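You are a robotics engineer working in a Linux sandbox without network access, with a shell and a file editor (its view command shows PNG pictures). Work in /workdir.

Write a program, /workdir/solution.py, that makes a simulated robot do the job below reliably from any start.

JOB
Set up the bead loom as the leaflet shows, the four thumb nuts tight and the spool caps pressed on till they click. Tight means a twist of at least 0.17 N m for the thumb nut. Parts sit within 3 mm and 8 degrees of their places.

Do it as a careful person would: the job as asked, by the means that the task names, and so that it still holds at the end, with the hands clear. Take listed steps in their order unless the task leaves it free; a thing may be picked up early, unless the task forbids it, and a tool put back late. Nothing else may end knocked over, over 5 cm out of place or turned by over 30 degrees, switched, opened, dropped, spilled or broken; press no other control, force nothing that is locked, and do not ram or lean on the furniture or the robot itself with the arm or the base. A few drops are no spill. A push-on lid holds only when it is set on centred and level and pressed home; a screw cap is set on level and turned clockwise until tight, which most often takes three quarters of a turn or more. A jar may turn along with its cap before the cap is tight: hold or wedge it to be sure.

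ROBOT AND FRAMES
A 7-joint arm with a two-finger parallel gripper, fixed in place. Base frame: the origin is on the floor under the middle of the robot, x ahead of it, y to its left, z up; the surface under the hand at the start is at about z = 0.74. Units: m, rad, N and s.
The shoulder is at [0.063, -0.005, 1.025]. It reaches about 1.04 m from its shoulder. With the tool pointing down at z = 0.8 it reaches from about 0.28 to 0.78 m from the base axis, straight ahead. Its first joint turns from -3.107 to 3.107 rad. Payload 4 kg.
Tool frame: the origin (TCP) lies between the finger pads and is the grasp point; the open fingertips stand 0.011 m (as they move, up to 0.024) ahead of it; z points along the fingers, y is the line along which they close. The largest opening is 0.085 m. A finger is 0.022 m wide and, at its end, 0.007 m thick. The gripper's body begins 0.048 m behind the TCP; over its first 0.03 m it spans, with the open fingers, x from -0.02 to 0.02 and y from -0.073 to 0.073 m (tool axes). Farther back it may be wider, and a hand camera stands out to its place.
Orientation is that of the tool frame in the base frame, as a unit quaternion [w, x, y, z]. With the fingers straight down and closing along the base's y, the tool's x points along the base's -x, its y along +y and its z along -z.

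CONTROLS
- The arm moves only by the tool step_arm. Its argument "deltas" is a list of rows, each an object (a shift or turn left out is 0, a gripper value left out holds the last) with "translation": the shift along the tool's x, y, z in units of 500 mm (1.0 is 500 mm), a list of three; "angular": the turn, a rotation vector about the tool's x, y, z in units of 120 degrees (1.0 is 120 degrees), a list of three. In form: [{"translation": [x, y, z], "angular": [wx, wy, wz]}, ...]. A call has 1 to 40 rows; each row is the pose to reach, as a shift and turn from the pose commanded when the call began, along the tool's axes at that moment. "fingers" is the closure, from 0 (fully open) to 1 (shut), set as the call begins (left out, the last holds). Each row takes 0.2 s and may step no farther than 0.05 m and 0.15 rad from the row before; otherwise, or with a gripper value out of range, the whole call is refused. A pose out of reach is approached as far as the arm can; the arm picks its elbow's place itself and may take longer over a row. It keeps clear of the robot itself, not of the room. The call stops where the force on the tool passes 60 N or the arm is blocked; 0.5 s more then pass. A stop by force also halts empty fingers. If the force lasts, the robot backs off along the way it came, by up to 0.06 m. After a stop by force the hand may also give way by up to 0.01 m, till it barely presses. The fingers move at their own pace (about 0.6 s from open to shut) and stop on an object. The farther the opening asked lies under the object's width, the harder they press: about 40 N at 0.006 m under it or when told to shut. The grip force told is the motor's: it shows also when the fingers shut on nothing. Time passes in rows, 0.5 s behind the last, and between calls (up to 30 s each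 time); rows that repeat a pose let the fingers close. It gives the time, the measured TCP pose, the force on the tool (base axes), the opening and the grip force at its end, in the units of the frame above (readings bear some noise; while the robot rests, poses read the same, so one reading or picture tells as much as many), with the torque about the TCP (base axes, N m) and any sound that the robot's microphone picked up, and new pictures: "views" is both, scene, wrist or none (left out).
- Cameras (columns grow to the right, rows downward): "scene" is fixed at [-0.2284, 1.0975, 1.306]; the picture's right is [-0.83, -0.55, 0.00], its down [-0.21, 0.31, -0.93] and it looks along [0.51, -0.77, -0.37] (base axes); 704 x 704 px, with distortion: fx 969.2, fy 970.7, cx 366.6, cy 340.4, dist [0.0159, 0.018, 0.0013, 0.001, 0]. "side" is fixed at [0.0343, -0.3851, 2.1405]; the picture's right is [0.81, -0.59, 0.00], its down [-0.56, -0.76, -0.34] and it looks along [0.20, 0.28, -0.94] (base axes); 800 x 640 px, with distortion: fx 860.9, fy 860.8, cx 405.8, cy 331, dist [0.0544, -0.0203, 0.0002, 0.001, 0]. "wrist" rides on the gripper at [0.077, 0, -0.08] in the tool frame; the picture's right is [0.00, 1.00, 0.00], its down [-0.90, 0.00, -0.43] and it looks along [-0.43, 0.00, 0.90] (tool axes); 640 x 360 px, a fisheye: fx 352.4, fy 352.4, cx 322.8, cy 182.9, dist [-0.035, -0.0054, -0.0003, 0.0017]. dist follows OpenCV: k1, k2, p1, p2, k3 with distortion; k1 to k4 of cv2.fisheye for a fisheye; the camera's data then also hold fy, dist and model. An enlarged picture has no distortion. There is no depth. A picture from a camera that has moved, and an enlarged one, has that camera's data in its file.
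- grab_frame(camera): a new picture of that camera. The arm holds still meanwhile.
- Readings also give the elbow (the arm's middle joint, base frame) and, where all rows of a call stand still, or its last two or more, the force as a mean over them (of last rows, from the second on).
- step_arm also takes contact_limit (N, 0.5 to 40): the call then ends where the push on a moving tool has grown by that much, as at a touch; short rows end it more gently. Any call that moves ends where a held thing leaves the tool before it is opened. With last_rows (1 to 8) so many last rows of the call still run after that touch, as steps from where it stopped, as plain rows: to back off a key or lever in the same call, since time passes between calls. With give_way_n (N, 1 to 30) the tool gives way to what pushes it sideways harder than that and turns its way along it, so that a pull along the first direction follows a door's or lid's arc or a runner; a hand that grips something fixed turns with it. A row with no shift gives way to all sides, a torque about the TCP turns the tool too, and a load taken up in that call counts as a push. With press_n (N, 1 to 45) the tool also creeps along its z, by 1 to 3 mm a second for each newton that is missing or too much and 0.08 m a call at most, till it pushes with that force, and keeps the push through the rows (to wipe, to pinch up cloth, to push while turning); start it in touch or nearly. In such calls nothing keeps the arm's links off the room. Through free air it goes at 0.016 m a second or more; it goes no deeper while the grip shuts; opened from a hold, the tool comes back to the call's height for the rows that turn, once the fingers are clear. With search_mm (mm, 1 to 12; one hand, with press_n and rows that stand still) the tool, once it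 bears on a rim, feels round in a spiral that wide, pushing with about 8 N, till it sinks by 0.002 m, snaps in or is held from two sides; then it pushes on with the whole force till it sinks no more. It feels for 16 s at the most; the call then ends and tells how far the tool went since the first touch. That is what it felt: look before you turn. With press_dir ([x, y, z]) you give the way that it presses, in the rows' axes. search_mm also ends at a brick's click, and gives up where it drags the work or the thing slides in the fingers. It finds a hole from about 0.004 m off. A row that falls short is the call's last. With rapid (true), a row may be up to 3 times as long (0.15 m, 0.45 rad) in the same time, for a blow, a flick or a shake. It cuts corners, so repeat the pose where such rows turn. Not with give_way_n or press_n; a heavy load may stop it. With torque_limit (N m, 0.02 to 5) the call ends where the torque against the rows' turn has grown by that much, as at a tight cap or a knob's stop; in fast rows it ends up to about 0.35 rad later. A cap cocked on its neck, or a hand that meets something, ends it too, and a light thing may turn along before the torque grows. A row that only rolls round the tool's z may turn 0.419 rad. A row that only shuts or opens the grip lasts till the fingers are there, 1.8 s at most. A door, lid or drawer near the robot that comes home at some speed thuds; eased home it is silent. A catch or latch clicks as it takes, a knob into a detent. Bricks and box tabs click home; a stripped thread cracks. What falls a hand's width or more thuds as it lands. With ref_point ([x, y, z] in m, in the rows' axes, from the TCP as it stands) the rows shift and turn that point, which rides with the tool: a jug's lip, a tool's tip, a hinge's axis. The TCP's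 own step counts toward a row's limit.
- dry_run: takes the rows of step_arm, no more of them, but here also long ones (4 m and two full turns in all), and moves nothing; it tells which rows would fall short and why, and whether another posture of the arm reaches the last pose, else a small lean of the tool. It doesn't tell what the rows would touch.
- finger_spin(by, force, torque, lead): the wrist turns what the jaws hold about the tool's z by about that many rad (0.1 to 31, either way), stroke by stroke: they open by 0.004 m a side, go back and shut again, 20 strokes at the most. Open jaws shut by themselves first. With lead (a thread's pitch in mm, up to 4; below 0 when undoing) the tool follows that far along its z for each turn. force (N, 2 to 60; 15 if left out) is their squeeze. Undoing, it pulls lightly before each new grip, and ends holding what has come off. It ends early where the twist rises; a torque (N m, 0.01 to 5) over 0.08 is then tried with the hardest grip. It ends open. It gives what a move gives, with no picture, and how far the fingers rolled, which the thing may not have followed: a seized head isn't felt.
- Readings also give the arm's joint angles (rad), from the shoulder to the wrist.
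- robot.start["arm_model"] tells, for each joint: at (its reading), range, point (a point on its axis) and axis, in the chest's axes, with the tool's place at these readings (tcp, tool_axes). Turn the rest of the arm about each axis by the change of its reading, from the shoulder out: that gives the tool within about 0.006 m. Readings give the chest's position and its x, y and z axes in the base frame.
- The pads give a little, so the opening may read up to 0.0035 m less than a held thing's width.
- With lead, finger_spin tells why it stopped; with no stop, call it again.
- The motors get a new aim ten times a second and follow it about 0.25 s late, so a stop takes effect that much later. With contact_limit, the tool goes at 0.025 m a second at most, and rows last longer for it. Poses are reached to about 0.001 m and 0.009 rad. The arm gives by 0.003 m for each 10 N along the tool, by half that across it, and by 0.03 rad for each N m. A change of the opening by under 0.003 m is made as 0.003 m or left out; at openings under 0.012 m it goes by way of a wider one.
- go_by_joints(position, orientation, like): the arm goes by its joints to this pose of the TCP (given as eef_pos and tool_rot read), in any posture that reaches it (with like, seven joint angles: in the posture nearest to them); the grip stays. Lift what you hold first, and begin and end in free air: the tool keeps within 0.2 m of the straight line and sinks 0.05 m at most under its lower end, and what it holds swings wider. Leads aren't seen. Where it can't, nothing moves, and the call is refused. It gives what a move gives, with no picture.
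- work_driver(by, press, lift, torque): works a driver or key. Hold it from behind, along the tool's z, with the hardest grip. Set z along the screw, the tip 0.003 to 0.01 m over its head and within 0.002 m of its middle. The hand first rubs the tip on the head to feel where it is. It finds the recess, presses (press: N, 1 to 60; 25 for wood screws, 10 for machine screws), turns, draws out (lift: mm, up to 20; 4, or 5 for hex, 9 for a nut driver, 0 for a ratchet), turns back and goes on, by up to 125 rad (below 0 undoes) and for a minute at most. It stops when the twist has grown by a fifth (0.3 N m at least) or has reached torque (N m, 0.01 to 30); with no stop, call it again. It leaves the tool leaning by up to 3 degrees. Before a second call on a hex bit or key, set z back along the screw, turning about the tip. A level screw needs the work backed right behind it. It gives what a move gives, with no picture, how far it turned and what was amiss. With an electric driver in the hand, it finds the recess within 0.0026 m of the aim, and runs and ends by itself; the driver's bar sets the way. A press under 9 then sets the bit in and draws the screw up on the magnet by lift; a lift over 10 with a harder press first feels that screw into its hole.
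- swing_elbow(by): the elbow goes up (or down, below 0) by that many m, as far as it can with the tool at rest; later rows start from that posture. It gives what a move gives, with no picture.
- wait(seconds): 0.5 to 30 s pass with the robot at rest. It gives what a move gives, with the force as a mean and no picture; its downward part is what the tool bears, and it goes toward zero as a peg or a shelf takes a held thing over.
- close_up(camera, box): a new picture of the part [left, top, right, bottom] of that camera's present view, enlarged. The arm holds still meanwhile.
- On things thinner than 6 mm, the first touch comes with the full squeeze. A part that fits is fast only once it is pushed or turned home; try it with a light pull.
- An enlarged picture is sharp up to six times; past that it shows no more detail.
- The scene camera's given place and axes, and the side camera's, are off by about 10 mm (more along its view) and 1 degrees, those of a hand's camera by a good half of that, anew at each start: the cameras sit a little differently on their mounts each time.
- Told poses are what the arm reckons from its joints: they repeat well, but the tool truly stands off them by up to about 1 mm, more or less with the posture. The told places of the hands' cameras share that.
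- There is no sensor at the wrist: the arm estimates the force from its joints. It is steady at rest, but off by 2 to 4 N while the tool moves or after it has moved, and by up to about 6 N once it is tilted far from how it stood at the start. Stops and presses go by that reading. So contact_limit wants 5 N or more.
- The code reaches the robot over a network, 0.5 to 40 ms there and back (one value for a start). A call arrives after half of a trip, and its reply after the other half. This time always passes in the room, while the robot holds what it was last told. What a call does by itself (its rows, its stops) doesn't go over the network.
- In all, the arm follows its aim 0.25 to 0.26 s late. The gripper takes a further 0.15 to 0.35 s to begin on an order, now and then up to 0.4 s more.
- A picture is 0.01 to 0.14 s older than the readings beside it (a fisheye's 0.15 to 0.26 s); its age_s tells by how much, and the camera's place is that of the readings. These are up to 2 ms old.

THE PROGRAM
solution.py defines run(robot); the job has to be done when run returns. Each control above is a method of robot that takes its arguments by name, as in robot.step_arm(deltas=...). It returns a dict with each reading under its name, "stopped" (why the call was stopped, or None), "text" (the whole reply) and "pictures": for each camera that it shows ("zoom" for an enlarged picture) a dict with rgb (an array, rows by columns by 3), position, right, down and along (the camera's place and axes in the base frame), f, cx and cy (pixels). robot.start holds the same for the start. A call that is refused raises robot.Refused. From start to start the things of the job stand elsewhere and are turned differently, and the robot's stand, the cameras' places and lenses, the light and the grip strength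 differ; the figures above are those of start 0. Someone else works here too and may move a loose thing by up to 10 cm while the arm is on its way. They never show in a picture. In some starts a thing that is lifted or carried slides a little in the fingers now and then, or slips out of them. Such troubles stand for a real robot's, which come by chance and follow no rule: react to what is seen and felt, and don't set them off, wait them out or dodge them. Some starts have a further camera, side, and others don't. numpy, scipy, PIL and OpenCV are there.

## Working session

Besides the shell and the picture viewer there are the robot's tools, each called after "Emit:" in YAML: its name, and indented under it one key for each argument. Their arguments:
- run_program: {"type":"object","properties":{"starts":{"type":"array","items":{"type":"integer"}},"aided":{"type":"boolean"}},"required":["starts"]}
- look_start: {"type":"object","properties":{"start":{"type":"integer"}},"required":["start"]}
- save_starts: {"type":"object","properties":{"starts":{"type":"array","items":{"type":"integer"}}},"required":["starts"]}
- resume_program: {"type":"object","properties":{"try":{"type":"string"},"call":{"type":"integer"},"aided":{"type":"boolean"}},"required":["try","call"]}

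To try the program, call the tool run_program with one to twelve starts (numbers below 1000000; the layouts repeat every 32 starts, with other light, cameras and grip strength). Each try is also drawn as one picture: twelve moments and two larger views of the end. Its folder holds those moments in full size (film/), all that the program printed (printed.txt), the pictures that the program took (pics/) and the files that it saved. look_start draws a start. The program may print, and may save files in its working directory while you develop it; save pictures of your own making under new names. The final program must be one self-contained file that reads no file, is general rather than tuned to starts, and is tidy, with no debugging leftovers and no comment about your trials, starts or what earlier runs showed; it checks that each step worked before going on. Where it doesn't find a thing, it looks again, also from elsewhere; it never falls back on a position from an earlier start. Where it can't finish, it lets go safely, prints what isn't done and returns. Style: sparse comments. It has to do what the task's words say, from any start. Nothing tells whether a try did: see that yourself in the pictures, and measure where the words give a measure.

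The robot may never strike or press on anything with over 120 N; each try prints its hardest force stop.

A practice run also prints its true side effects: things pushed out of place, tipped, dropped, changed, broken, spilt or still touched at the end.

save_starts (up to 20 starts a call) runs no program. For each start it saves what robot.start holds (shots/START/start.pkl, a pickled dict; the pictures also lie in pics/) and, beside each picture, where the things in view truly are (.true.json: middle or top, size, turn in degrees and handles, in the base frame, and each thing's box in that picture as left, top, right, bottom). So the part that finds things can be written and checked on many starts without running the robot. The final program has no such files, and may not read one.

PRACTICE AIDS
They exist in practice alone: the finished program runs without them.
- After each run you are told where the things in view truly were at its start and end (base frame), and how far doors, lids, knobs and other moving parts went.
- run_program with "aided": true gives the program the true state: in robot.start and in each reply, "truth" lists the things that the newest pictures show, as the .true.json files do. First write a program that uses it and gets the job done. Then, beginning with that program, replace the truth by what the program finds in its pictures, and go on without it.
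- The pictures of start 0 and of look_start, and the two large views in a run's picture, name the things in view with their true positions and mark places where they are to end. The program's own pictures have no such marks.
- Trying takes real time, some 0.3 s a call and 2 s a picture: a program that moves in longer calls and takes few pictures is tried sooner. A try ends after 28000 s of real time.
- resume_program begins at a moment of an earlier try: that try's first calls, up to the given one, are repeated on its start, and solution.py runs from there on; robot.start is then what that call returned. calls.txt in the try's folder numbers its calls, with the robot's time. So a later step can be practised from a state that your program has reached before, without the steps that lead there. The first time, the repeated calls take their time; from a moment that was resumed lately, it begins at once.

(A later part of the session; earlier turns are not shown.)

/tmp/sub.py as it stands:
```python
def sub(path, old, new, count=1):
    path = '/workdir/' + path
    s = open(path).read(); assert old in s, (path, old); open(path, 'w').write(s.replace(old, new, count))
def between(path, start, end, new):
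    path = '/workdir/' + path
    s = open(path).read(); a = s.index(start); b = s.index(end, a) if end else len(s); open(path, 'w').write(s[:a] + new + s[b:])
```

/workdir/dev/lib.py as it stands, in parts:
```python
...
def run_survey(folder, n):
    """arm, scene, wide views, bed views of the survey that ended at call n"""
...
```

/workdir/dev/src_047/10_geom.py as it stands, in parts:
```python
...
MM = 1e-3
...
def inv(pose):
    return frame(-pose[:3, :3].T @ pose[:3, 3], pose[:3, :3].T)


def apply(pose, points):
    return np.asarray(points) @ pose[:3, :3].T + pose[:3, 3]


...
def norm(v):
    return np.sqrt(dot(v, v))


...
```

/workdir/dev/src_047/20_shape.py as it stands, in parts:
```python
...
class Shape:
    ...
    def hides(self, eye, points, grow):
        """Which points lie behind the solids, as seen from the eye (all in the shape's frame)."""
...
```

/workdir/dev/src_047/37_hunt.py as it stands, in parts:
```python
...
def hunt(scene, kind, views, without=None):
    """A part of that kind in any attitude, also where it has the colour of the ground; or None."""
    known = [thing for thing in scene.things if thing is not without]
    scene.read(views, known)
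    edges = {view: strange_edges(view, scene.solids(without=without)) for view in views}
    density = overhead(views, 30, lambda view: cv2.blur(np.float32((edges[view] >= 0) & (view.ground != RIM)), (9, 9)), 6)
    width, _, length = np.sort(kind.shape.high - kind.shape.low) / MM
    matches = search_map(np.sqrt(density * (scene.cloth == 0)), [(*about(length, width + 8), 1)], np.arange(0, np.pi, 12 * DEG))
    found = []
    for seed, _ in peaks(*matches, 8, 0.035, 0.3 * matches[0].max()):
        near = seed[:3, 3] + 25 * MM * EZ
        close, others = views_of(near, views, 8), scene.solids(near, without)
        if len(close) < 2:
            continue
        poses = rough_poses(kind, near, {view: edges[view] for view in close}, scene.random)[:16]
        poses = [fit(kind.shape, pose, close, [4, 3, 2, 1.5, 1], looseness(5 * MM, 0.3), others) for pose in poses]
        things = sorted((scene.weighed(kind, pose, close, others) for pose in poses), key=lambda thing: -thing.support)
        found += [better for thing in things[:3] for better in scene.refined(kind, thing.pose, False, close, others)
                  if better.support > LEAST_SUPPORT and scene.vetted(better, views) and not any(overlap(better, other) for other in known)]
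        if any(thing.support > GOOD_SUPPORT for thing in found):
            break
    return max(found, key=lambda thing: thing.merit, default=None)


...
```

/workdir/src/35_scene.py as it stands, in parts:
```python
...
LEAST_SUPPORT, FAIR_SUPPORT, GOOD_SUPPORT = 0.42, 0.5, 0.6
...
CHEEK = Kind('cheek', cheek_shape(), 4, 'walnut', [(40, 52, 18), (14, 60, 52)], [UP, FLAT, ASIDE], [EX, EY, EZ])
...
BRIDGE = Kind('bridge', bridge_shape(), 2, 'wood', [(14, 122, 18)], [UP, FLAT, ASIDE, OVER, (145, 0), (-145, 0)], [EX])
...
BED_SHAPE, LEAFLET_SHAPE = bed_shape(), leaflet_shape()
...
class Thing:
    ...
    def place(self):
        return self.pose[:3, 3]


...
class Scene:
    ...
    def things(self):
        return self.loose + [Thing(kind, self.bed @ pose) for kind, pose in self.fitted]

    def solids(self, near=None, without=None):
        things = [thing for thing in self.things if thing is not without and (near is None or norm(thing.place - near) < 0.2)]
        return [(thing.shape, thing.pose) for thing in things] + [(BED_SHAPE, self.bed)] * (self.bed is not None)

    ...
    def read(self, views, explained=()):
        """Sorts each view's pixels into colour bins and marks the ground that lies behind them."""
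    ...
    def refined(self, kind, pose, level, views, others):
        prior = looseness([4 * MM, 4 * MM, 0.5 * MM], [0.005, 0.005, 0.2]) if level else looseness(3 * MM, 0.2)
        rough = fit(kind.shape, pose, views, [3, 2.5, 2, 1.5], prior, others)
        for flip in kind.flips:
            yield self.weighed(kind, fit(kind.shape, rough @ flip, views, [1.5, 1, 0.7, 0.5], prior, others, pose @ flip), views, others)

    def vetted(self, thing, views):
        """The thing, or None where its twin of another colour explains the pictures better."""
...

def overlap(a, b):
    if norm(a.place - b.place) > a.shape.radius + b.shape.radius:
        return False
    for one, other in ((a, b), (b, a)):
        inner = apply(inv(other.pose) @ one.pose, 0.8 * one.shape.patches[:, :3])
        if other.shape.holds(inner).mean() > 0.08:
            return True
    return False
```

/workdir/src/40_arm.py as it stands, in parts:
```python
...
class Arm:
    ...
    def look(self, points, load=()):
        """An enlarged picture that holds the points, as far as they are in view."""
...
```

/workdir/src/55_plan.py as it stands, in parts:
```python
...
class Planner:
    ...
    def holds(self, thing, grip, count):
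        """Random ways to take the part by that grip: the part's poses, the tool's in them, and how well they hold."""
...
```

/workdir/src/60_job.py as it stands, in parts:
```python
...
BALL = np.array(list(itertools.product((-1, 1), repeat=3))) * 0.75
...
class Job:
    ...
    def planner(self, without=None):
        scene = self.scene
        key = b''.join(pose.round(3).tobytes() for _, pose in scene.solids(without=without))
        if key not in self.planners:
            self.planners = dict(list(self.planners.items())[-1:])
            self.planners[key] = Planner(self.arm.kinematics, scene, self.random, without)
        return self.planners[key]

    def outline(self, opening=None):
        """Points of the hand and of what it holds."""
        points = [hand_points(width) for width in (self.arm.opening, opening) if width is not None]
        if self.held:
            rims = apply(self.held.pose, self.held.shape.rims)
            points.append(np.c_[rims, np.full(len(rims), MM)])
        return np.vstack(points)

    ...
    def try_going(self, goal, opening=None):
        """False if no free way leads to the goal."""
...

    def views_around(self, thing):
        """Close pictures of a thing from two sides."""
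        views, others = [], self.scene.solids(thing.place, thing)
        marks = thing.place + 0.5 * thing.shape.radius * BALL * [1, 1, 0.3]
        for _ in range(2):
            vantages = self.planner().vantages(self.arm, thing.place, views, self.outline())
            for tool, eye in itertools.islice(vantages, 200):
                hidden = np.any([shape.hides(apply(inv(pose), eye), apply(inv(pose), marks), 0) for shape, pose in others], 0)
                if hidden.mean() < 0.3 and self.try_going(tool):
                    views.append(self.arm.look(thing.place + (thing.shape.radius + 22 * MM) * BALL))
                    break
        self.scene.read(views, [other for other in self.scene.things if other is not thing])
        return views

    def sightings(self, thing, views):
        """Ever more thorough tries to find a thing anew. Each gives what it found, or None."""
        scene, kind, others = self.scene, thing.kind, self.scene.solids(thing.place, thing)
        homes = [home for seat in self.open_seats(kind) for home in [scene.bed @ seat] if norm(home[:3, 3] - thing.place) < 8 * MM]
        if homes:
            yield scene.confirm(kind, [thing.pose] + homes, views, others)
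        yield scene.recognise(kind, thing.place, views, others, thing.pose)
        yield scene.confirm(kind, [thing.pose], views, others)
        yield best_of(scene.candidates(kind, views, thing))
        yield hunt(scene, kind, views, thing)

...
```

```bash
cd /workdir; grep "DROP\|HUNT\|XX\|inspect cheek\|survey n" runs/048_start155/log.txt | cut -c1-140 | sed -n '1,42p'; echo; grep "DROP thumb\|XX slip\|pick \|inspect thumb" runs/048_start155/log.txt | cut -c1-120 | sed -n '16,62p'
```

```text
62 58 survey n 18 fix (-0.4 -1.7 -1.1)(0.3 -0.4 -0.3) bed (553.9 163.7 740.5) wall -0.586
66 92 inspect cheek (678.6 303.2 770.0) tilt 0 moved (0.1 0.0 -0.1) sup 0.78 
92 128 inspect cheek (681.5 121.6 788.6) tilt 0 moved (-0.4 0.2 0.3) sup 0.82 SEAT (-0.0 -0.3 -0.6) True
96 138 inspect cheek (631.2 464.7 778.8) tilt 0 moved (0.5 -0.6 0.2) sup 0.71 
113 165 inspect cheek (681.4 23.5 769.6) tilt 0 moved (0.4 0.3 -1.1) sup 0.82 
139 200 inspect cheek (431.8 105.5 788.8) tilt 0 moved (0.9 0.1 0.4) sup 0.75 SEAT (0.3 0.3 -0.9) True
143 206 inspect cheek (675.5 525.4 777.8) tilt 0 moved (-0.2 -1.9 1.2) sup 0.83 
152 220 XX DROP cheek 16 26 (724.4 173.2 833.2)
154 224 XX slip at (692.3 86.3 881.3) front 340
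154 224 XX watch_hold Trouble('the cheek slipped out of the fingers')
216 285 HUNT cheek 36 None None
216 285 survey n 15 fix (-0.4 -1.7 -1.1)(0.3 -0.4 -0.3) bed (553.8 163.7 740.4) wall -0.586
220 321 inspect cheek (828.4 460.3 769.9) tilt 1 moved (0.1 -0.3 0.7) sup 0.83 
237 352 inspect cheek (674.9 18.9 769.9) tilt 0 moved (-0.8 -0.4 -0.6) sup 0.84 
263 386 inspect cheek (426.1 206.1 788.6) tilt 0 moved (0.5 0.6 0.2) sup 0.80 SEAT (-0.1 -0.0 -0.8) True
263 386 XX advance Trouble('no cheek is in sight')
323 445 HUNT cheek 36 None None
323 445 survey n 14 fix (-0.4 -1.7 -1.1)(0.3 -0.4 -0.3) bed (553.8 163.4 740.5) wall -0.586
323 445 XX advance Trouble('no cheek is in sight')
381 530 HUNT cheek 36 None (632.4 218.8 751.4) tilt 89 sup 0.65
381 530 survey n 15 fix (-0.4 -1.7 -1.1)(0.3 -0.4 -0.3) bed (553.9 163.4 740.7) wall -0.586
381 530 HUNT cheek 0 0.65 None
381 530 XX inspect Trouble('the cheek is not where it was')
442 621 HUNT cheek 36 None (538.2 212.3 752.1) tilt 89 sup 0.47
442 621 survey n 15 fix (-0.4 -1.7 -1.1)(0.3 -0.4 -0.3) bed (553.9 163.5 740.4) wall -0.586
442 621 HUNT cheek 0 0.47 None
442 621 XX inspect Trouble('the cheek is not where it was')
503 710 HUNT teal tin 36 0.40 (389.9 501.6 756.2) tilt 24 sup 0.63
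503 710 HUNT cheek 36 None (635.5 218.9 750.8) tilt 93 sup 0.44
503 710 survey n 15 fix (-0.4 -1.7 -1.1)(0.3 -0.4 -0.3) bed (553.8 163.4 740.7) wall -0.586
503 710 HUNT cheek 0 0.44 None
503 710 XX inspect Trouble('the cheek is not where it was')
562 795 HUNT cheek 36 None (634.9 217.2 755.9) tilt 91 sup 0.48
562 795 survey n 15 fix (-0.4 -1.7 -1.1)(0.3 -0.4 -0.3) bed (553.8 163.6 740.6) wall -0.584
562 795 HUNT cheek 0 0.48 None
562 795 XX inspect Trouble('the cheek is not where it was')
620 880 HUNT cheek 36 None (746.4 151.0 782.5) tilt 130 sup 0.48
620 880 survey n 15 fix (-0.4 -1.7 -1.1)(0.3 -0.4 -0.3) bed (553.8 163.5 740.7) wall -0.586
626 919 HUNT cheek 2 0.48 None
626 919 inspect cheek (746.8 151.0 783.6) tilt 46 moved (0.4 0.0 1.1) sup 0.52 
635 954 XX DROP cheek 17 27 (698.5 -194.3 820.7)
637 958 XX slip at (633.5 -274.8 829.4) front 340

973 1473 pick True lean 1 fit w 18.0/18.0 F 24.8 q3 -0.07
994 1498 inspect thumb nut (596.4 -12.1 747.7) tilt 2 moved (0.5 0.1 -0.5) sup 0.71 
1000 1508 pick True lean 2 fit w 24.5/25.8 F 28.4 q3 0.27
1001 1511 XX DROP thumb nut 12 21 (600.2 209.7 792.2)
1003 1515 XX slip at (500.7 198.3 834.8) front 340
1067 1604 inspect thumb nut (581.8 184.8 772.3) tilt 180 moved (0.8 -0.1 0.9) sup 0.76 SEAT (86.4 30.5 -67.4) False
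1073 1615 pick True lean 58 down w 24.5/25.8 F 29.5 q3 0.55
1086 1642 inspect thumb nut (616.5 -96.9 756.8) tilt 2 moved (-0.0 -0.2 -0.1) sup 0.84 
1092 1651 pick True lean 2 fit w 24.8/25.8 F 29.3 q3 -0.30
1112 1675 inspect thumb nut (436.5 206.2 845.2) tilt 1 moved (0.1 0.4 0.5) sup 0.83 SEAT (-0.0 0.0 5.5) True
1116 1682 inspect thumb nut (481.9 -269.2 757.1) tilt 1 moved (0.2 0.6 0.1) sup 0.84 
1122 1693 pick True lean 1 fit w 24.8/25.8 F 29.9 q3 -0.30
1123 1696 XX slip at (682.4 -218.8 798.3) front 340
1193 1795 inspect thumb nut (500.7 -226.5 757.1) tilt 2 moved (0.0 -0.2 0.5) sup 0.74 
1199 1806 pick True lean 2 fit w 24.8/25.8 F 29.2 q3 0.69
1220 1833 inspect thumb nut (666.0 220.4 844.6) tilt 0 moved (-0.2 0.3 -0.0) sup 0.84 SEAT (0.0 0.1 5.6) True
1224 1839 inspect thumb nut (571.9 48.2 747.9) tilt 2 moved (0.5 -0.3 0.2) sup 0.81 
1230 1847 pick True lean 2 fit w 24.8/25.8 F 29.9 q3 0.13
1230 1847 XX DROP thumb nut 0 8 (570.9 48.2 773.3)
1232 1851 XX slip at (642.3 78.2 866.0) front 340
1297 1947 inspect thumb nut (594.6 77.9 754.0) tilt 121 moved (0.5 -0.2 0.4) sup 0.74 
1304 1961 pick True lean 3 down w 24.5/25.8 F 29.4 q3 0.55
1315 1976 inspect thumb nut (656.4 -280.6 756.9) tilt 0 moved (0.3 0.8 1.1) sup 0.83 
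1321 1986 pick True lean 0 fit w 24.8/25.8 F 29.4 q3 0.24
1322 1990 XX DROP thumb nut 18 21 (483.5 55.9 830.3)
1324 1994 XX slip at (448.9 81.9 893.5) front 340
1388 2080 inspect thumb nut (399.6 -35.7 748.0) tilt 2 moved (0.7 0.4 -0.0) sup 0.72 
1394 2090 pick True lean 2 fit w 24.8/25.8 F 28.7 q3 0.26
1414 2112 inspect thumb nut (672.2 120.6 844.9) tilt 1 moved (-0.0 0.5 0.3) sup 0.83 SEAT (-0.2 0.1 5.2) True
1418 2118 inspect thumb nut (549.0 2.8 752.9) tilt 90 moved (-57.7 -13.0 0.6) sup 0.81 
1424 2131 XX slip at (538.2 7.0 792.1) front 340
1489 2220 inspect thumb nut (591.3 -18.4 747.9) tilt 2 moved (0.5 0.1 0.0) sup 0.80 
1495 2229 pick True lean 2 fit w 24.5/25.8 F 30.0 q3 0.32
1496 2232 XX DROP thumb nut 10 11 (452.7 80.3 854.5)
1498 2235 XX slip at (448.8 82.5 891.0) front 340
1563 2327 inspect thumb nut (447.7 82.9 771.8) tilt 1 moved (0.3 -0.2 0.4) sup 0.76 SEAT (-4.1 24.1 -67.6) False
1569 2336 pick True lean 13 down w 24.8/25.8 F 29.6 q3 0.07
1582 2359 inspect thumb nut (540.6 17.4 747.8) tilt 2 moved (-0.1 -0.1 -0.2) sup 0.81 
1588 2368 pick True lean 2 fit w 24.5/25.8 F 29.0 q3 -0.06
1589 2370 XX DROP thumb nut 5 8 (480.0 64.0 832.8)
1591 2374 XX slip at (448.2 82.2 893.1) front 340
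1658 2464 inspect thumb nut (475.3 -8.0 748.0) tilt 180 moved (0.5 0.2 0.3) sup 0.77 
1664 2473 pick True lean 56 down w 24.5/25.8 F 29.9 q3 -0.55
1743 2588 inspect thumb nut (553.6 -18.3 751.5) tilt 63 moved (0.1 -0.3 -0.6) sup 0.82 
1749 2598 pick True lean 27 down w 24.5/25.8 F 29.6 q3 0.42
1752 2602 XX DROP thumb nut 11 65 (727.2 -24.9 813.1)
1754 2606 XX slip at (720.0 -15.5 825.9) front 340
```

```bash
cd /workdir; python3 - <<'E'
exec(open('/workdir/dev/sub.py').read())
between('src/60_job.py',"    def views_around(","    def sightings(",'''    def views_around(self, thing):
        """Close pictures of a thing from two sides, with as little in the way as can be."""
        views, others = [], self.scene.solids(thing.place, thing)
        marks = thing.place + thing.shape.radius * np.maximum(BALL * [0.5, 0.5, 0.15], [-1, -1, 0])
        for most_hidden in (0.3, 0.3, 0.7, 0.7):
            vantages = self.planner().vantages(self.arm, thing.place, views, self.outline())
            for tool, eye in itertools.islice(vantages, 200 * (len(views) < 2)):
                hidden = np.any([shape.hides(apply(inv(pose), eye), apply(inv(pose), marks), 0) for shape, pose in others], 0)
                if hidden.mean() < most_hidden and self.try_going(tool):
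                    views.append(self.arm.look(thing.place + (thing.shape.radius + 22 * MM) * BALL))
                    break
        self.scene.read(views, [other for other in self.scene.things if other is not thing])
        return views

''')
between('src/35_scene.py',"def overlap(a, b):","@@END@@",'') if False else None
s=open('src/35_scene.py').read()
i=s.index("def overlap(a, b):")
s=s[:i]+'''def share_inside(thing, shape, pose):
    return shape.holds(apply(inv(pose) @ thing.pose, 0.8 * thing.shape.patches[:, :3])).mean()


def overlap(a, b):
    near = norm(a.place - b.place) < a.shape.radius + b.shape.radius
    return near and max(share_inside(a, b.shape, b.pose), share_inside(b, a.shape, a.pose)) > 0.08
'''
open('src/35_scene.py','w').write(s)
sub('src/37_hunt.py',"""        found += [better for thing in things[:3] for better in scene.refined(kind, thing.pose, False, close, others)
                  if better.support > LEAST_SUPPORT and scene.vetted(better, views) and not any(overlap(better, other) for other in known)]
""","""        things = [better for thing in things[:3] for better in scene.refined(kind, thing.pose, False, close, others)]
        found += [thing for thing in things if thing.support > LEAST_SUPPORT and scene.vetted(thing, views)
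                  and share_inside(thing, BED_SHAPE, scene.bed) < 0.15 and not any(overlap(thing, other) for other in known)]
""")
E
cat > /tmp/h.py <<'E'
exec(open('/workdir/dev/lib.py').read())
for f,ns,kind in (('048_start133',[769,827,909,969],BRIDGE),('048_start155',[216,323,381,442,503,562,620],CHEEK)):
    for n in ns:
        arm,s,wide,near=run_survey(f,n)
        ghosts=[t for t in s.loose if t.kind is kind and (share_inside(t,BED_SHAPE,s.bed)>.1 or abs(t.place[0]-.746)<.005)]
        print(f,n,['%.2f'%share_inside(t,BED_SHAPE,s.bed) for t in s.loose if t.kind is kind],end=' ')
        for g in ghosts: s.loose.remove(g)
        r=hunt(s,kind,wide+near); print(r and (np.round(r.place*1e3),round(r.support,2)))
E
python3 /tmp/h.py
```

```text
Still running in the background as job /tmp/bash_jobs.1000/127372bdc766 (pid 28177).
```

```bash
cd /workdir; cat src/10_geom.py src/20_shape.py src/25_models.py
```

```text
"""Sets up the bead loom: finds the parts with the hand camera, stands them up where needed and fits them."""
import copy
import functools
import itertools

import cv2
import numpy as np
from scipy import ndimage
from scipy.spatial.transform import Rotation

MM = 1e-3
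DEG = np.pi / 180
EX, EY, EZ = np.eye(3)


# ---------------------------------------------------------------- geometry

def turn(vector):
    return cv2.Rodrigues(np.asarray(vector, float))[0]


def turn_of(rot):
    return Rotation.from_matrix(rot).as_rotvec()


def frame(place=(0, 0, 0), rot=None):
    pose = np.eye(4)
    pose[:3, 3] = place
    if rot is not None:
        pose[:3, :3] = rot
    return pose


def frames(places, rots):
    poses = np.tile(np.eye(4), (len(places), 1, 1))
    poses[:, :3, :3], poses[:, :3, 3] = rots, places
    return poses


def turns(axis, angles):
    return Rotation.from_rotvec(np.asarray(angles)[:, None] * axis).as_matrix()


def spins(angles, axis=EZ):
    return frames(np.zeros((len(angles), 3)), turns(axis, angles))


def inv(pose):
    return frame(-pose[:3, :3].T @ pose[:3, 3], pose[:3, :3].T)


def apply(pose, points):
    return np.asarray(points) @ pose[:3, :3].T + pose[:3, 3]


def shifted(pose, shift):
    return frame(pose[:3, 3] + shift, pose[:3, :3])


def nudged(pose, twist):
    return frame(pose[:3, 3] + twist[:3], turn(twist[3:]) @ pose[:3, :3])


def twist_between(start, end):
    return np.r_[end[:3, 3] - start[:3, 3], turn_of(end[:3, :3] @ start[:3, :3].T)]


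def dot(a, b):
    return np.einsum('...i,...i->...', a, b)


def norm(v):
    return np.sqrt(dot(v, v))


def unit(v):
    return v / np.maximum(norm(v), 1e-12)[..., None]


def angle(a, b):
    return np.arccos(np.clip(unit(np.asarray(a, float)) @ unit(np.asarray(b, float)), -1, 1))


def wrap(a):
    return (a + np.pi) % (2 * np.pi) - np.pi


def swing(a, b):
    """The shortest turn that takes direction a to direction b."""
    axis = np.cross(a, b)
    if norm(axis) < 1e-9:
        axis = np.cross(a, EX if abs(a[0]) < 0.9 else EY)
    return turn(unit(axis) * angle(a, b))


def spread(low, high, step):
    """Middles of equal pieces of about that length."""
    count = max(1, int(round(abs(high - low) / step)))
    return low + (high - low) * (np.arange(count) + 0.5) / count


def span(low, high, step):
    return np.linspace(low, high, max(2, int(np.ceil(abs(high - low) / step)) + 1))


def resampled(rows, times, count):
    """The chain of rows, cut anew into that many steps of equal time."""
    ticks = np.linspace(0, times[-1], count + 1)
    return np.stack([np.interp(ticks, times, column) for column in np.transpose(rows)], -1)


def thinned(rows, count):
    """That many of the rows, evenly spread."""
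    return rows[np.argsort(np.arange(len(rows)) * 0.618034 % 1)[:count]]


# ---------------------------------------------------------------- models of the things

# Modes of each colour: lightness, red over green and green over blue (logs, against the table), then their spreads.
TINTS = {
    'plain': [(-0.1, 0.0, 0.0, 0.36, 0.03, 0.035), (0.2, 0.02, 0.03, 0.2, 0.03, 0.04), (-0.4, 0.04, 0.05, 0.25, 0.035, 0.04)],
    'wood': [(0.05, 0.185, 0.26, 0.2, 0.04, 0.06), (-0.5, 0.21, 0.28, 0.28, 0.05, 0.07), (0.3, 0.11, 0.25, 0.12, 0.05, 0.06)],
    'walnut': [(-0.4, 0.22, 0.11, 0.22, 0.07, 0.06), (-0.9, 0.2, 0.12, 0.24, 0.07, 0.07)],
    'brass': [(-0.38, 0.19, 0.57, 0.28, 0.05, 0.14), (0.3, 0.08, 0.45, 0.22, 0.09, 0.2), (0.9, 0.0, 0.0, 0.1, 0.1, 0.1)],
    'yellow': [(-0.2, 0.23, 0.92, 0.32, 0.06, 0.26)],
    'teal': [(-0.15, -0.6, -0.06, 0.35, 0.3, 0.06), (0.9, 0.0, 0.0, 0.1, 0.1, 0.1)],
    'red': [(-0.2, 0.52, -0.06, 0.35, 0.25, 0.06), (-0.6, 1.05, 0.0, 0.4, 0.25, 0.12), (0.9, 0.0, 0.0, 0.1, 0.1, 0.1)],
    'cloth': [(-0.3, -0.48, -0.42, 0.4, 0.14, 0.12)],
    'black': [(-1.55, 0.03, -0.04, 0.28, 0.07, 0.11)],
    'pale': [(0.05, -0.02, -0.03, 0.42, 0.06, 0.07), (0.9, 0.0, 0.0, 0.1, 0.1, 0.1)],
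    'any': []}
COLOURS = list(TINTS)


class Shape:
    """A rigid thing, given in mm: edge samples to fit, surface samples with a colour, and solids that hide."""

    def __init__(self, step, inner_weight=0.35):
        self.step, self.inner_weight = step, inner_weight
        self.edge_rows, self.face_rows, self.boxes, self.drums = [], [], [], []

    def add_edge(self, points, tangent, side_a, side_b, radius, weight):
        columns = [np.broadcast_to(c, points.shape) for c in (points * MM, tangent, side_a, side_b)]
        self.edge_rows.append(np.hstack(columns + [np.tile([radius * MM, weight], (len(points), 1))]))

    def add_face(self, points, normal, area, colour):
        extra = np.tile([area * MM ** 2, COLOURS.index(colour)], (len(points), 1))
        self.face_rows.append(np.hstack([points * MM, np.broadcast_to(normal, points.shape), extra]))

    def line(self, a, b, side_a, side_b, rounding=0.0, weight=1.0):
        a, b = np.array(a, float), np.array(b, float)
        share = spread(0, 1, self.step / norm(b - a))[:, None]
        points = a + (b - a) * share - rounding * (np.array(side_a) + side_b)
        self.add_edge(points, unit(b - a), side_a, side_b, rounding, weight)

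    def spokes(self, radius, step):
        theta = spread(0, 2 * np.pi, min(step / radius, 0.55))
        return np.stack([np.cos(theta), np.sin(theta), 0 * theta], 1)

    def ring(self, radius, z, side_a=(0, 1), side_b=(0, 1), at=(0, 0), weight=1.0):
        out = self.spokes(radius, self.step)
        sides = [out * r + EZ * h for r, h in (side_a, side_b)]
        self.add_edge(out * radius + [*at, z], np.cross(EZ, out), *sides, 0, weight)

    def lathe(self, profile, colours, at=(0, 0), weights=None):
        """A turned body from its profile of (radius, z), listed from the bottom up."""
        profile = np.array(profile, float)
        normals = unit(np.diff(profile, axis=0))[:, ::-1] * [1, -1]
        for k in range(1, len(profile) - 1):
            if weights is None or weights[k - 1]:
                self.ring(*profile[k], normals[k - 1], normals[k], at, 1.0 if weights is None else weights[k - 1])
        for (r0, z0), (r1, z1), normal, colour in zip(profile, profile[1:], normals, colours):
            if r0 == r1 and z1 > z0:
                axis = np.array([[*at, z] for z in spread(z0, z1, self.step)])
                for side in (-1, 1):
                    self.add_edge(axis, EZ, 0 * EZ, 0 * EZ, side * r0, 1.0)
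                self.drums.append(np.array([*at, r0, z0, z1]) * MM)
            length = np.hypot(r1 - r0, z1 - z0)
            shares = spread(0, 1, 1.5 * self.step / length)
            for share in shares:
                r, z = r0 + (r1 - r0) * share, z0 + (z1 - z0) * share
                out = self.spokes(r, 1.5 * self.step)
                area = 2 * np.pi * r * length / len(shares) / len(out)
                self.add_face(out * r + [*at, z], out * normal[0] + EZ * normal[1], area, colour)

    def block(self, low, high, colour, without=()):
        low, high = np.array(low, float), np.array(high, float)
        self.boxes.append(np.array([low, high]) * MM)
        for axis, side in itertools.product(range(3), (-1, 1)):
            if (axis, side) not in without:
                ticks = [spread(a, b, 1.5 * self.step) for a, b in zip(low, high)]
                ticks[axis] = [high[axis] if side > 0 else low[axis]]
                points = np.array(list(itertools.product(*ticks)))
                area = np.prod(np.delete(high - low, axis)) / len(points)
                self.add_face(points, np.eye(3)[axis] * side, area, colour)

    def prism(self, outline, half, rounding):
        """The edges of an anticlockwise outline in (x, z) that is drawn out along y."""
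        corners = np.array([[x, 0, z] for x, z in outline], float)
        normals = unit(np.cross(EY, np.roll(corners, -1, 0) - corners))
        for k, a in enumerate(corners):
            b = corners[(k + 1) % len(corners)]
            for side in (-EY, EY):
                self.line(a + side * half, b + side * half, normals[k], side, rounding)
            convex = np.cross(normals[k], normals[k - 1])[1] > 0
            self.line(a - EY * half, a + EY * half, normals[k - 1], normals[k], rounding * convex, 1.0 if convex else 0.3)

    def done(self):
        self.edge = np.vstack(self.edge_rows)
        self.face = np.vstack(self.face_rows)
        self.hulls = [np.array(list(itertools.product(*box.T))) for box in self.boxes]
        self.hulls += [np.vstack([self.spokes(1, 0.4) * r + [x, y, z] for z in heights]) for x, y, r, *heights in self.drums]
        every = np.vstack(self.hulls + [self.face[:, :3]])
        self.low, self.high, self.radius = every.min(0), every.max(0), norm(every).max()
        rims = self.edge[self.edge[:, 6:9].any(1)]
        self.rims = thinned(rims[:, :3] + rims[:, 12:13] * (rims[:, 6:9] + rims[:, 9:12]), 160)
        self.patches = thinned(self.face, 400).copy()
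        self.patches[:, 6] *= len(self.face) / len(self.patches)
        return self

    def holds(self, points, grow=0.0):
        inside = np.zeros(points.shape[:-1], bool)
        for low, high in self.boxes:
            inside |= ((points > low - grow) & (points < high + grow)).all(-1)
        for x, y, r, z0, z1 in self.drums:
            inside |= (norm(points[..., :2] - [x, y]) < r + grow) & (points[..., 2] > z0 - grow) & (points[..., 2] < z1 + grow)
        return inside

    def hides(self, eye, points, grow):
        """Which points lie behind the solids, as seen from the eye (all in the shape's frame)."""
        rays = np.ascontiguousarray((points - eye).T)
        rays[np.abs(rays) < 1e-9] = 1e-9
        hidden = np.zeros(len(points), bool)
        if self.boxes:
            low, high = np.array(self.boxes).swapaxes(0, 1) - eye
            a, b = (low - grow)[..., None] / rays, (high + grow)[..., None] / rays
            near, far = np.minimum(a, b).max(1), np.maximum(a, b).min(1)
            hidden |= ((near < far) & (near < 1) & (far > 0)).any(0)
        if self.drums:
            x, y, r, z0, z1 = np.array(self.drums).T[..., None]
            x, y, flat = eye[0] - x, eye[1] - y, rays[0] ** 2 + rays[1] ** 2
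            middle = -(rays[0] * x + rays[1] * y) / flat
            half = np.sqrt(np.maximum(middle ** 2 - (x ** 2 + y ** 2 - (r + grow) ** 2) / flat, 0))
            a, b, inset = (z0 - eye[2]) / rays[2], (z1 - eye[2]) / rays[2], -grow / np.abs(rays[2])
            near = np.maximum(middle - half, np.minimum(a, b) + inset)
            far = np.minimum(middle + half, np.maximum(a, b) - inset)
            hidden |= ((near < far) & (near < 1) & (far > 0)).any(0)
        return hidden

    def outline(self, eye):
        """The edge samples that show from the eye: points, tangents, weights and their numbers."""
        point, tangent, side_a, side_b = (self.edge[:, k:k + 3] for k in (0, 3, 6, 9))
        radius, weight = self.edge[:, 12], self.edge[:, 13]
        sight = unit(eye - point)
        shows_a, shows_b = dot(side_a, sight) > 0, dot(side_b, sight) > 0
        tube = ~side_a.any(1)
        across, outward = unit(np.cross(tangent, sight)), unit(side_a + side_b)
        across *= np.where(tube, 1, np.sign(dot(across, outward)))[:, None]
        inner = shows_a & shows_b
        point = point + radius[:, None] * np.where(inner[:, None], outward, across)
        weight = np.where(inner & (radius > 0), self.inner_weight, 1) * weight
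        keep = np.flatnonzero(tube | shows_a | shows_b)
        keep = keep[~self.hides(eye, point[keep], -0.45 * MM)]
        return point[keep], tangent[keep], weight[keep], keep


# The bed's frame: on the table under its middle, x along it, the wells at -y.
BED_TOP, SLOT_FLOOR, WELL_FLOOR, ROD_TOP, PIN_TOP = 23.0, 19.0, 19.0, 102.0, 64.5
RODS = [(x, y) for x in (-115, 115) for y in (-50, 50)]
PINS = [(-36, 42), (36, 42)]
WELLS = [(-36, -36), (36, -36)]
MAT_LENGTH, MAT_WIDTHS, MAT_TOP = 300.0, (200.0, 210.0), 9.0
LEAFLET_WIDTH, LEAFLET_LENGTH, LEAFLET_LEAN = 422.0, 320.0, 35 * DEG


def mirrored(half):
    return half + [(r, -z) for r, z in half[::-1]]


def bed_board(step, inner_weight):
    shape = Shape(step, inner_weight)
    shape.prism([(-170, 0), (170, 0), (170, BED_TOP), (-170, BED_TOP)], 75, 0.5)
    shape.block((-170, -75, 0), (170, 75, BED_TOP), 'wood')
    return shape


def bed_shape():
    shape = bed_board(3.0, 0.35)
    for x, y in RODS:
        slot = [(np.sign(x) * u, np.sign(y) * v, BED_TOP)
                for u, v in ((98.3, 41.3), (151.6, 41.3), (151.6, 58.6), (98.3, 58.6))]
        for k in range(4):
            shape.line(slot[k], slot[(k + 1) % 4], EZ, EZ)
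    for places, top in ((RODS, ROD_TOP), (PINS, PIN_TOP)):
        for at in places:
            shape.lathe([(2.92, BED_TOP), (2.92, top - 1.2), (2.0, top), (0, top)], ['any'] * 3, at, [0.5, 1])
    for at in WELLS:
        shape.ring(19.9, BED_TOP, at=at)
    return shape.done()


def mat_shape(width):
    shape = Shape(5.0)
    x, y = MAT_LENGTH / 2, width / 2
    shape.prism([(-x, 0), (x, 0), (x, MAT_TOP - 1), (-x, MAT_TOP - 1)], y, 1.0)
    felt = [(u * (x - 4.8), v * (y - 4.8), MAT_TOP - 0.5) for u, v in ((-1, -1), (1, -1), (1, 1), (-1, 1))]
    for k in range(4):
        shape.line(felt[k], felt[(k + 1) % 4], EZ, EZ)
    shape.block((-x, -y, 0), (x, y, MAT_TOP - 1), 'any')
    return shape.done()


def leaflet_shape():
    """The front board, standing on the y axis, before it is leant back."""
    shape = Shape(8.0)
    y = LEAFLET_WIDTH / 2
    shape.line((0, -y, 0), (0, y, 0), -EX, -EX)
    for side in (-y, y):
        shape.line((0, side, 0), (0, side, 0.7 * LEAFLET_LENGTH), -EX, -EX)
    shape.block((0, -y, 0), (3, y, LEAFLET_LENGTH), 'any')
    shape.done().hulls = [np.array(list(itertools.product([0], span(-y - 4, y + 4, 30), span(-4, LEAFLET_LENGTH, 30)))) * MM]
    return shape


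def cheek_shape():
    shape = Shape(1.6)
    shape.prism([(-26, -30), (26, -30), (26, 30), (16.6, 30), (16.6, 14), (7.4, 14), (7.4, 30), (-26, 30)], 8, 0.6)
    shape.block((-26, -8, -30), (7.4, 8, 30), 'walnut', [(0, 1)])
    shape.block((16.6, -8, -30), (26, 8, 30), 'walnut', [(0, -1)])
    shape.block((7.4, -8, -30), (16.6, 8, 14), 'walnut', [(0, -1), (0, 1)])
    shape.boxes.append(np.array([(-26, -8, -30), (26, 8, 14)]) * MM)
    for side in (-1, 1):
        shape.ring(3.65, 30 * side, (0, side), (0, side), (-10, 0), 2.0)
    return shape.done()


def bridge_shape():
    shape = Shape(2.0)
    shape.prism([(-61, -6), (61, -6), (61, 6), (-61, 6)], 9, 0.3)
    shape.block((-61, -9, -6), (61, 9, 6), 'wood')
    top = shape.face_rows[-1]
    top[(np.abs(top[:, 0]) < 32 * MM) & (np.abs(top[:, 1]) < 4 * MM), 7] = COLOURS.index('any')
    shape.block((-31, -2.5, 6), (31, 2.5, 8.5), 'any')
    shape.line((-31, 0, 10), (31, 0, 10), EZ, EZ, weight=0)
    for side in (-3.8, 3.8):
        shape.add_edge(spread(-31, 31, 2.0)[:, None] * EX + 6.2 * EZ, EX, 0 * EZ, 0 * EZ, side, 0.7)
    for x, side in itertools.product((-50, 50), (-1, 1)):
        shape.ring(3.65, 6 * side, (0, side), (0, side), (x, 0), 2.0)
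    return shape.done()


def roller_shape():
    shape = Shape(1.8)
    half = [(0, -60), (3, -60), (4, -59), (4, -40), (9, -40), (11, -38), (11, -31.9), (11, -30.1)]
    colours = ['pale', 'pale', 'pale', 'wood', 'wood', 'wood', 'any']
    weights = [0.5, 0, 0.5, 1, 0.2, 1, 1]
    shape.lathe(mirrored(half), colours + ['wood'] + colours[::-1], weights=weights + weights[::-1])
    return shape.done()


def nut_shape():
    shape = Shape(1.2)
    shape.lathe([(0, -7), (3.3, -7), (4.3, -8), (9, -8), (9, -2), (11.5, -2), (12.9, -1), (12.9, 7), (11.5, 8),
                 (4.3, 8), (3.3, 7), (0, 7)], ['any', 'any'] + ['brass'] * 7 + ['any', 'any'],
                weights=[1, 0.5, 1, 0.3, 0.3, 1, 1, 0.5, 0.5, 1])
    return shape.done()


def spool_shape(thread):
    shape = Shape(1.4)
    half = [(0, -15), (3.5, -15), (4.55, -16), (12.5, -16), (13, -15), (13, -13), (13.35, -12.9)]
    colours = ['any', 'wood', 'wood', 'wood', 'wood', 'any']
    weights = [1, 0.5, 1, 0.2, 0, 1]
    shape.lathe(mirrored(half), colours + [thread] + colours[::-1], weights=weights + weights[::-1])
    return shape.done()


def cap_shape():
    shape = Shape(1.0)
    shape.lathe([(0, -6), (3, -6), (4.2, -7), (8, -7), (8, 4.3), (6, 7), (0, 7)], ['any'] + ['yellow'] * 5,
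                weights=[1.5, 0.7, 1, 0.4, 1])
    return shape.done()


def tin_shape(beads):
    shape = Shape(1.6)
    shape.lathe([(0, -11), (18, -11), (19.1, -9.8), (19.1, 3.9), (19.1, 8.7), (19.1, 9.8), (18.05, 11), (16, 11),
                 (0, 11)], ['pale', 'pale', 'pale', beads, 'pale', 'pale', 'pale', beads],
                weights=[0.3, 0.5, 1, 1, 0.3, 1, 1.5])
    return shape.done()


def finger_tip(opening):
    """How far (m) the fingertips stand ahead of the TCP: the fingers swing on links as they close."""
    return np.sqrt(0.0575 ** 2 - (0.037 - (0.085 - opening) / 2) ** 2) - 0.033


def hand_shape(opening):
    shape = Shape(2.0)
    gap, tip = opening / 2 / MM, finger_tip(opening) / MM
    knuckle = 64 + 0.24 * gap
    for side in (-1, 1):
        for x, y0, y1, z0, z1 in ((11, gap, gap + 7, tip - 38, tip), (8, gap + 7, gap + 14, tip - 45, tip - 6),
                                  (14, gap, gap + 19, tip - 52, tip - 37), (14, gap + 14, gap + 33, tip - 62, tip - 42),
                                  (19, 6, gap + 16, -84, tip - 42), (11, gap + 14, knuckle, -94, tip - 60)):
            low, high = sorted((side * y0, side * y1))
            shape.boxes.append(np.array([(-x, low, z0), (x, high, z1)]) * MM)
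        inner, outer = side * gap, side * (gap + 7)
        shape.line((11, inner, tip), (11, outer, tip), EX, EZ)
        shape.line((11, inner, tip - 12), (11, inner, tip), EX, -side * EY)
        shape.line((11, outer, tip - 6), (11, outer, tip), EX, side * EY)
    shape.boxes += [np.array(box) * MM for box in (((-20, -42, -102), (20, 42, -48)),)]
    shape.add_face(np.zeros((1, 3)), EZ, 0, 'any')
    return shape.done()
```

```bash
cd /workdir; cat src/30_view.py; cat src/*.py | awk 'length>130' | wc -l; cat src/*.py | awk 'length>120' | wc -l;  cat src/*.py | awk 'length>140' | wc -l
```

```text
# ---------------------------------------------------------------- pictures and fitting

PIXEL_SHIFT = -0.5
EDGE_LOGS = np.log(np.arange(256, dtype=np.float32) + 20)
EDGE_CHANNELS = np.array([[0.33, 0.9, -0.4], [0.34, -0.9, -0.4], [0.33, 0.0, 0.8]], np.float32)
EDGE_FLOOR = 0.02


def told_camera(picture):
    rot = np.array([picture['right'], picture['down'], picture['along']], float).T
    return frame(picture['position'], Rotation.from_matrix(rot).as_matrix())


class View:
    """An enlarged picture of the hand camera. The rig holds the camera's correction, shared by all views."""

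    def __init__(self, picture, rig):
        self.rig = rig
        self.told = told_camera(picture)
        self.f = picture['f']
        self.centre = np.array([picture['cx'], picture['cy']])
        self.rgb = picture['rgb']
        self.size = np.array(self.rgb.shape[1::-1])
        self.hand, self.load = None, []
        self.bins = self.ground = None

    @property
    def pose(self):
        return self.told @ self.rig.fix

    @property
    def tool(self):
        return self.pose @ inv(self.rig.eye)

    def project(self, points):
        local = apply(inv(self.pose), points)
        return self.f * local[..., :2] / np.maximum(local[..., 2:], 1e-4) + self.centre + PIXEL_SHIFT

    def inside(self, pixels, margin=0):
        off = np.abs(pixels - (self.size - 1) / 2) - (self.size - 1) / 2 + margin
        return (off[..., 0] <= 0) & (off[..., 1] <= 0)

    def plane(self, grid, z):
        """The homography from a grid's (column, row) at that height to pixels."""
        lens = np.array([[self.f, 0, self.centre[0] + PIXEL_SHIFT], [0, self.f, self.centre[1] + PIXEL_SHIFT], [0, 0, 1]])
        return lens @ inv(self.pose)[:3] @ np.array([[0, CELL, grid[0]], [CELL, 0, grid[1]], [0, 0, z], [0, 0, 1]])

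    def features(self, pixels, blur):
        """Blurred lightness and hue at the pixels."""
        box = np.array(cv2.boundingRect(pixels.reshape(-1, 2).astype(np.float32)))
        low = np.clip(box[:2] - 3 * blur, 0, self.size - 2).astype(int)
        high = np.clip(box[:2] + box[2:] + 3 * blur + 1, low + 2, self.size).astype(int)
        logs = cv2.LUT(self.rgb[low[1]:high[1], low[0]:high[0]], EDGE_LOGS)
        return sample(cv2.GaussianBlur(logs, (0, 0), blur), pixels - low) @ EDGE_CHANNELS

    def cover(self, shape, pose, ground, grow=0.0):
        for hull in shape.hulls:
            points = apply(pose, hull + grow * np.sign(hull - hull.mean(0)))
            points = points[apply(inv(self.pose), points)[:, 2] > 4 * MM]
            if len(points) > 2:
                cv2.fillConvexPoly(self.ground, cv2.convexHull(self.project(points).round().astype(np.int32)), ground)

    def hidden(self, points, others):
        eye = self.pose[:3, 3]
        hidden, sights = np.zeros(len(points), bool), unit(points[::4] - eye)
        carried = [(shape, self.tool @ pose) for shape, pose in [(self.hand, np.eye(4))] + self.load]
        for shape, pose in list(others) + carried:
            if (norm(np.cross(sights, pose[:3, 3] - eye)) < shape.radius + MM).any():
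                back = inv(pose)
                hidden |= shape.hides(apply(back, eye), apply(back, points), 0.8 * MM)
        return hidden


def sample(image, pixels):
    pixels = np.asarray(pixels, np.float32)
    flat = pixels.reshape(-1, 2)
    width = 1024
    padded = np.zeros(((len(flat) // width + 1) * width, 2), np.float32)
    padded[:len(flat)] = flat
    values = cv2.remap(image, padded.reshape(-1, width, 2), None, cv2.INTER_LINEAR, borderMode=cv2.BORDER_REPLICATE)
    return values.reshape(len(padded), -1)[:len(flat)].reshape(pixels.shape[:-1] + image.shape[2:])


def match_edges(view, shape, pose, reach, others=()):
    """For each edge sample in sight, how far off (m) the picture's nearest clear edge lies."""
    camera = view.pose
    local, tangents, weights, numbers = shape.outline(apply(inv(pose), camera[:3, 3]))
    points = apply(pose, local)
    pixels = view.project(points)
    keep = np.flatnonzero(view.inside(pixels, 4))
    keep = keep[~view.hidden(points[keep], others)]
    if len(keep) < 6:
        return None
    points, pixels = points[keep], pixels[keep]
    along = view.project(points + 1e-4 * tangents[keep] @ pose[:3, :3].T) - pixels
    seen = apply(inv(camera), points)
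    scale = view.f / seen[:, 2]
    weights = weights[keep] * np.minimum(1, 1.3 * norm(along) / (1e-4 * scale))
    along = unit(along)
    normals = along[:, ::-1] * [1, -1]
    reach_px = max(reach * np.median(scale), 1.2)
    pitch = max(0.7, reach_px / 5)
    least = 1.0 if view.f < 1500 else 1.5
    blur = min((b for b in (1.0, 1.5, 2.5, 4.0, 7.0) if b >= least), key=lambda b: abs(b - 0.8 * pitch))
    steps = np.arange(-11, 12) * pitch
    probe = pixels[:, None] + steps[None, :, None] * normals[:, None]
    left, right = view.features(np.array([probe + s * 1.2 * blur * along[:, None] for s in (-1, 1)]), blur)
    values = left + right
    slope = norm(values[:, 2:] - values[:, :-2]) * blur / (4 * pitch)
    slope = np.maximum(slope - 0.3 * norm(left - right)[:, 1:-1], 0)
    middle = slope[:, 1:-1]
    peaks = (middle >= slope[:, :-2]) & (middle > slope[:, 2:])
    clear = middle ** 2 / (middle ** 2 + EDGE_FLOOR ** 2)
    merit = peaks * clear * middle ** 0.3 * np.exp(-0.5 * (steps[2:-2] / reach_px) ** 2)
    best, rows = merit.argmax(1), np.arange(len(keep))
    a, b, c = (slope[rows, best + k] for k in range(3))
    offsets = steps[best + 2] + pitch * np.clip(0.5 * (a - c) / np.minimum(a - 2 * b + c, -1e-9), -1, 1)
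    pull = np.c_[normals, -(normals * seen[:, :2]).sum(1) / seen[:, 2]]
    return dict(points=points, seen=seen, pull=pull, offsets=offsets / scale, weights=weights, numbers=numbers[keep],
                clear=(peaks * clear)[rows, best], pixel=1 / np.median(scale), pixels=pixels, normals=normals)


def pose_rows(match, view, pose):
    pull = match['pull'] @ view.pose[:3, :3].T
    return np.c_[pull, np.cross(match['points'] - pose[:3, 3], pull)]


def trust(match, reach):
    width = max(0.5 * reach, 0.6 * match['pixel'])
    fits = 1 / (1 + (match['offsets'] / width) ** 2) ** 2
    return match['weights'] * match['clear'] * fits / (3 * width) ** 2


def looseness(shift, rot, axes=np.eye(3)):
    """Weights of a prior, from its spreads along and about the given axes."""
    weights = np.zeros((6, 6))
    weights[:3, :3] = axes @ np.diag(1 / np.broadcast_to(shift, 3) ** 2) @ axes.T
    weights[3:, 3:] = axes @ np.diag(1 / np.broadcast_to(rot, 3) ** 2) @ axes.T
    return weights


def fit(shape, pose, views, reaches, prior, others=(), anchor=None):
    """Moves the pose till the shape's edges lie on those of the pictures."""
    anchor = pose if anchor is None else anchor
    for reach in reaches:
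        normal, pushed = prior.copy(), prior @ twist_between(pose, anchor)
        for view in views:
            match = match_edges(view, shape, pose, reach * MM, others)
            if match is not None:
                rows = pose_rows(match, view, pose)
                weighted = rows.T * trust(match, reach * MM)
                normal += weighted @ rows
                pushed += weighted @ match['offsets']
        pose = nudged(pose, np.linalg.solve(normal, pushed))
    return pose


def edge_support(shape, pose, views, others=(), within=0.35 * MM):
    """The share of the edges in sight that the pictures bear out, and their length."""
    found = total = 0.0
    for view in views:
        match = match_edges(view, shape, pose, 1.5 * within, others)
        if match is not None:
            width = max(within, 0.9 * match['pixel'])
            found += (match['weights'] * match['clear'] * np.exp(-0.5 * (match['offsets'] / width) ** 2)).sum()
            total += match['weights'].sum()
    return found / max(total, 1e-9), total * shape.step * MM


def calibrate(shape, pose, views, reaches, prior):
    """Fits the pose of a large thing and the camera's correction together."""
    rig, anchor = views[0].rig, pose
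    for reach in reaches:
        normal = np.zeros((12, 12))
        normal[:6, :6], normal[6:, 6:] = prior, looseness(8 * MM, 0.8 * DEG)
        pushed = normal @ np.r_[twist_between(pose, anchor), twist_between(rig.fix, np.eye(4))]
        for view in views:
            match = match_edges(view, shape, pose, reach * MM)
            if match is None:
                continue
            camera_rows = -np.c_[match['pull'], np.cross(match['seen'], match['pull'])]
            rows = np.c_[pose_rows(match, view, pose), camera_rows]
            weighted = rows.T * trust(match, reach * MM)
            own, push = weighted @ rows, weighted @ match['offsets']
            # Each view may be off a little by itself, as the arm's own reckoning is.
            gain = own[:, 6:] @ np.linalg.inv(own[6:, 6:] + looseness(0.25 * MM, 0.0005))
            normal += own - gain @ own[6:]
            pushed += push - gain @ push[6:]
        step = np.linalg.solve(normal, pushed)
        pose, rig.fix = nudged(pose, step[:6]), rig.fix @ frame(step[6:9], turn(step[9:]))
    return pose
24
63
5
```

```bash
cat /tmp/bash_jobs.1000/127372bdc766/stdout /tmp/bash_jobs.1000/127372bdc766/stderr; cd /workdir; cat src/*.py | awk 'length>120 {print NR": "$0}' | wc -l
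```

```text
048_start133 769 ['0.00', '0.47'] (array([ 749., -233.,  755.]), np.float64(0.85))
048_start133 827 ['0.00'] (array([ 749., -234.,  754.]), np.float64(0.79))
048_start133 909 ['0.00', '0.49'] None
048_start133 969 ['0.00'] None
048_start155 216 ['0.00'] None
048_start155 323 [] None
048_start155 381 ['1.00'] None
048_start155 442 ['1.00'] (array([746., 151., 782.]), np.float64(0.42))
048_start155 503 ['0.99'] None
048_start155 562 ['1.00'] (array([747., 151., 783.]), np.float64(0.52))
048_start155 620 ['0.00'] (array([747., 152., 783.]), np.float64(0.52))
63
```

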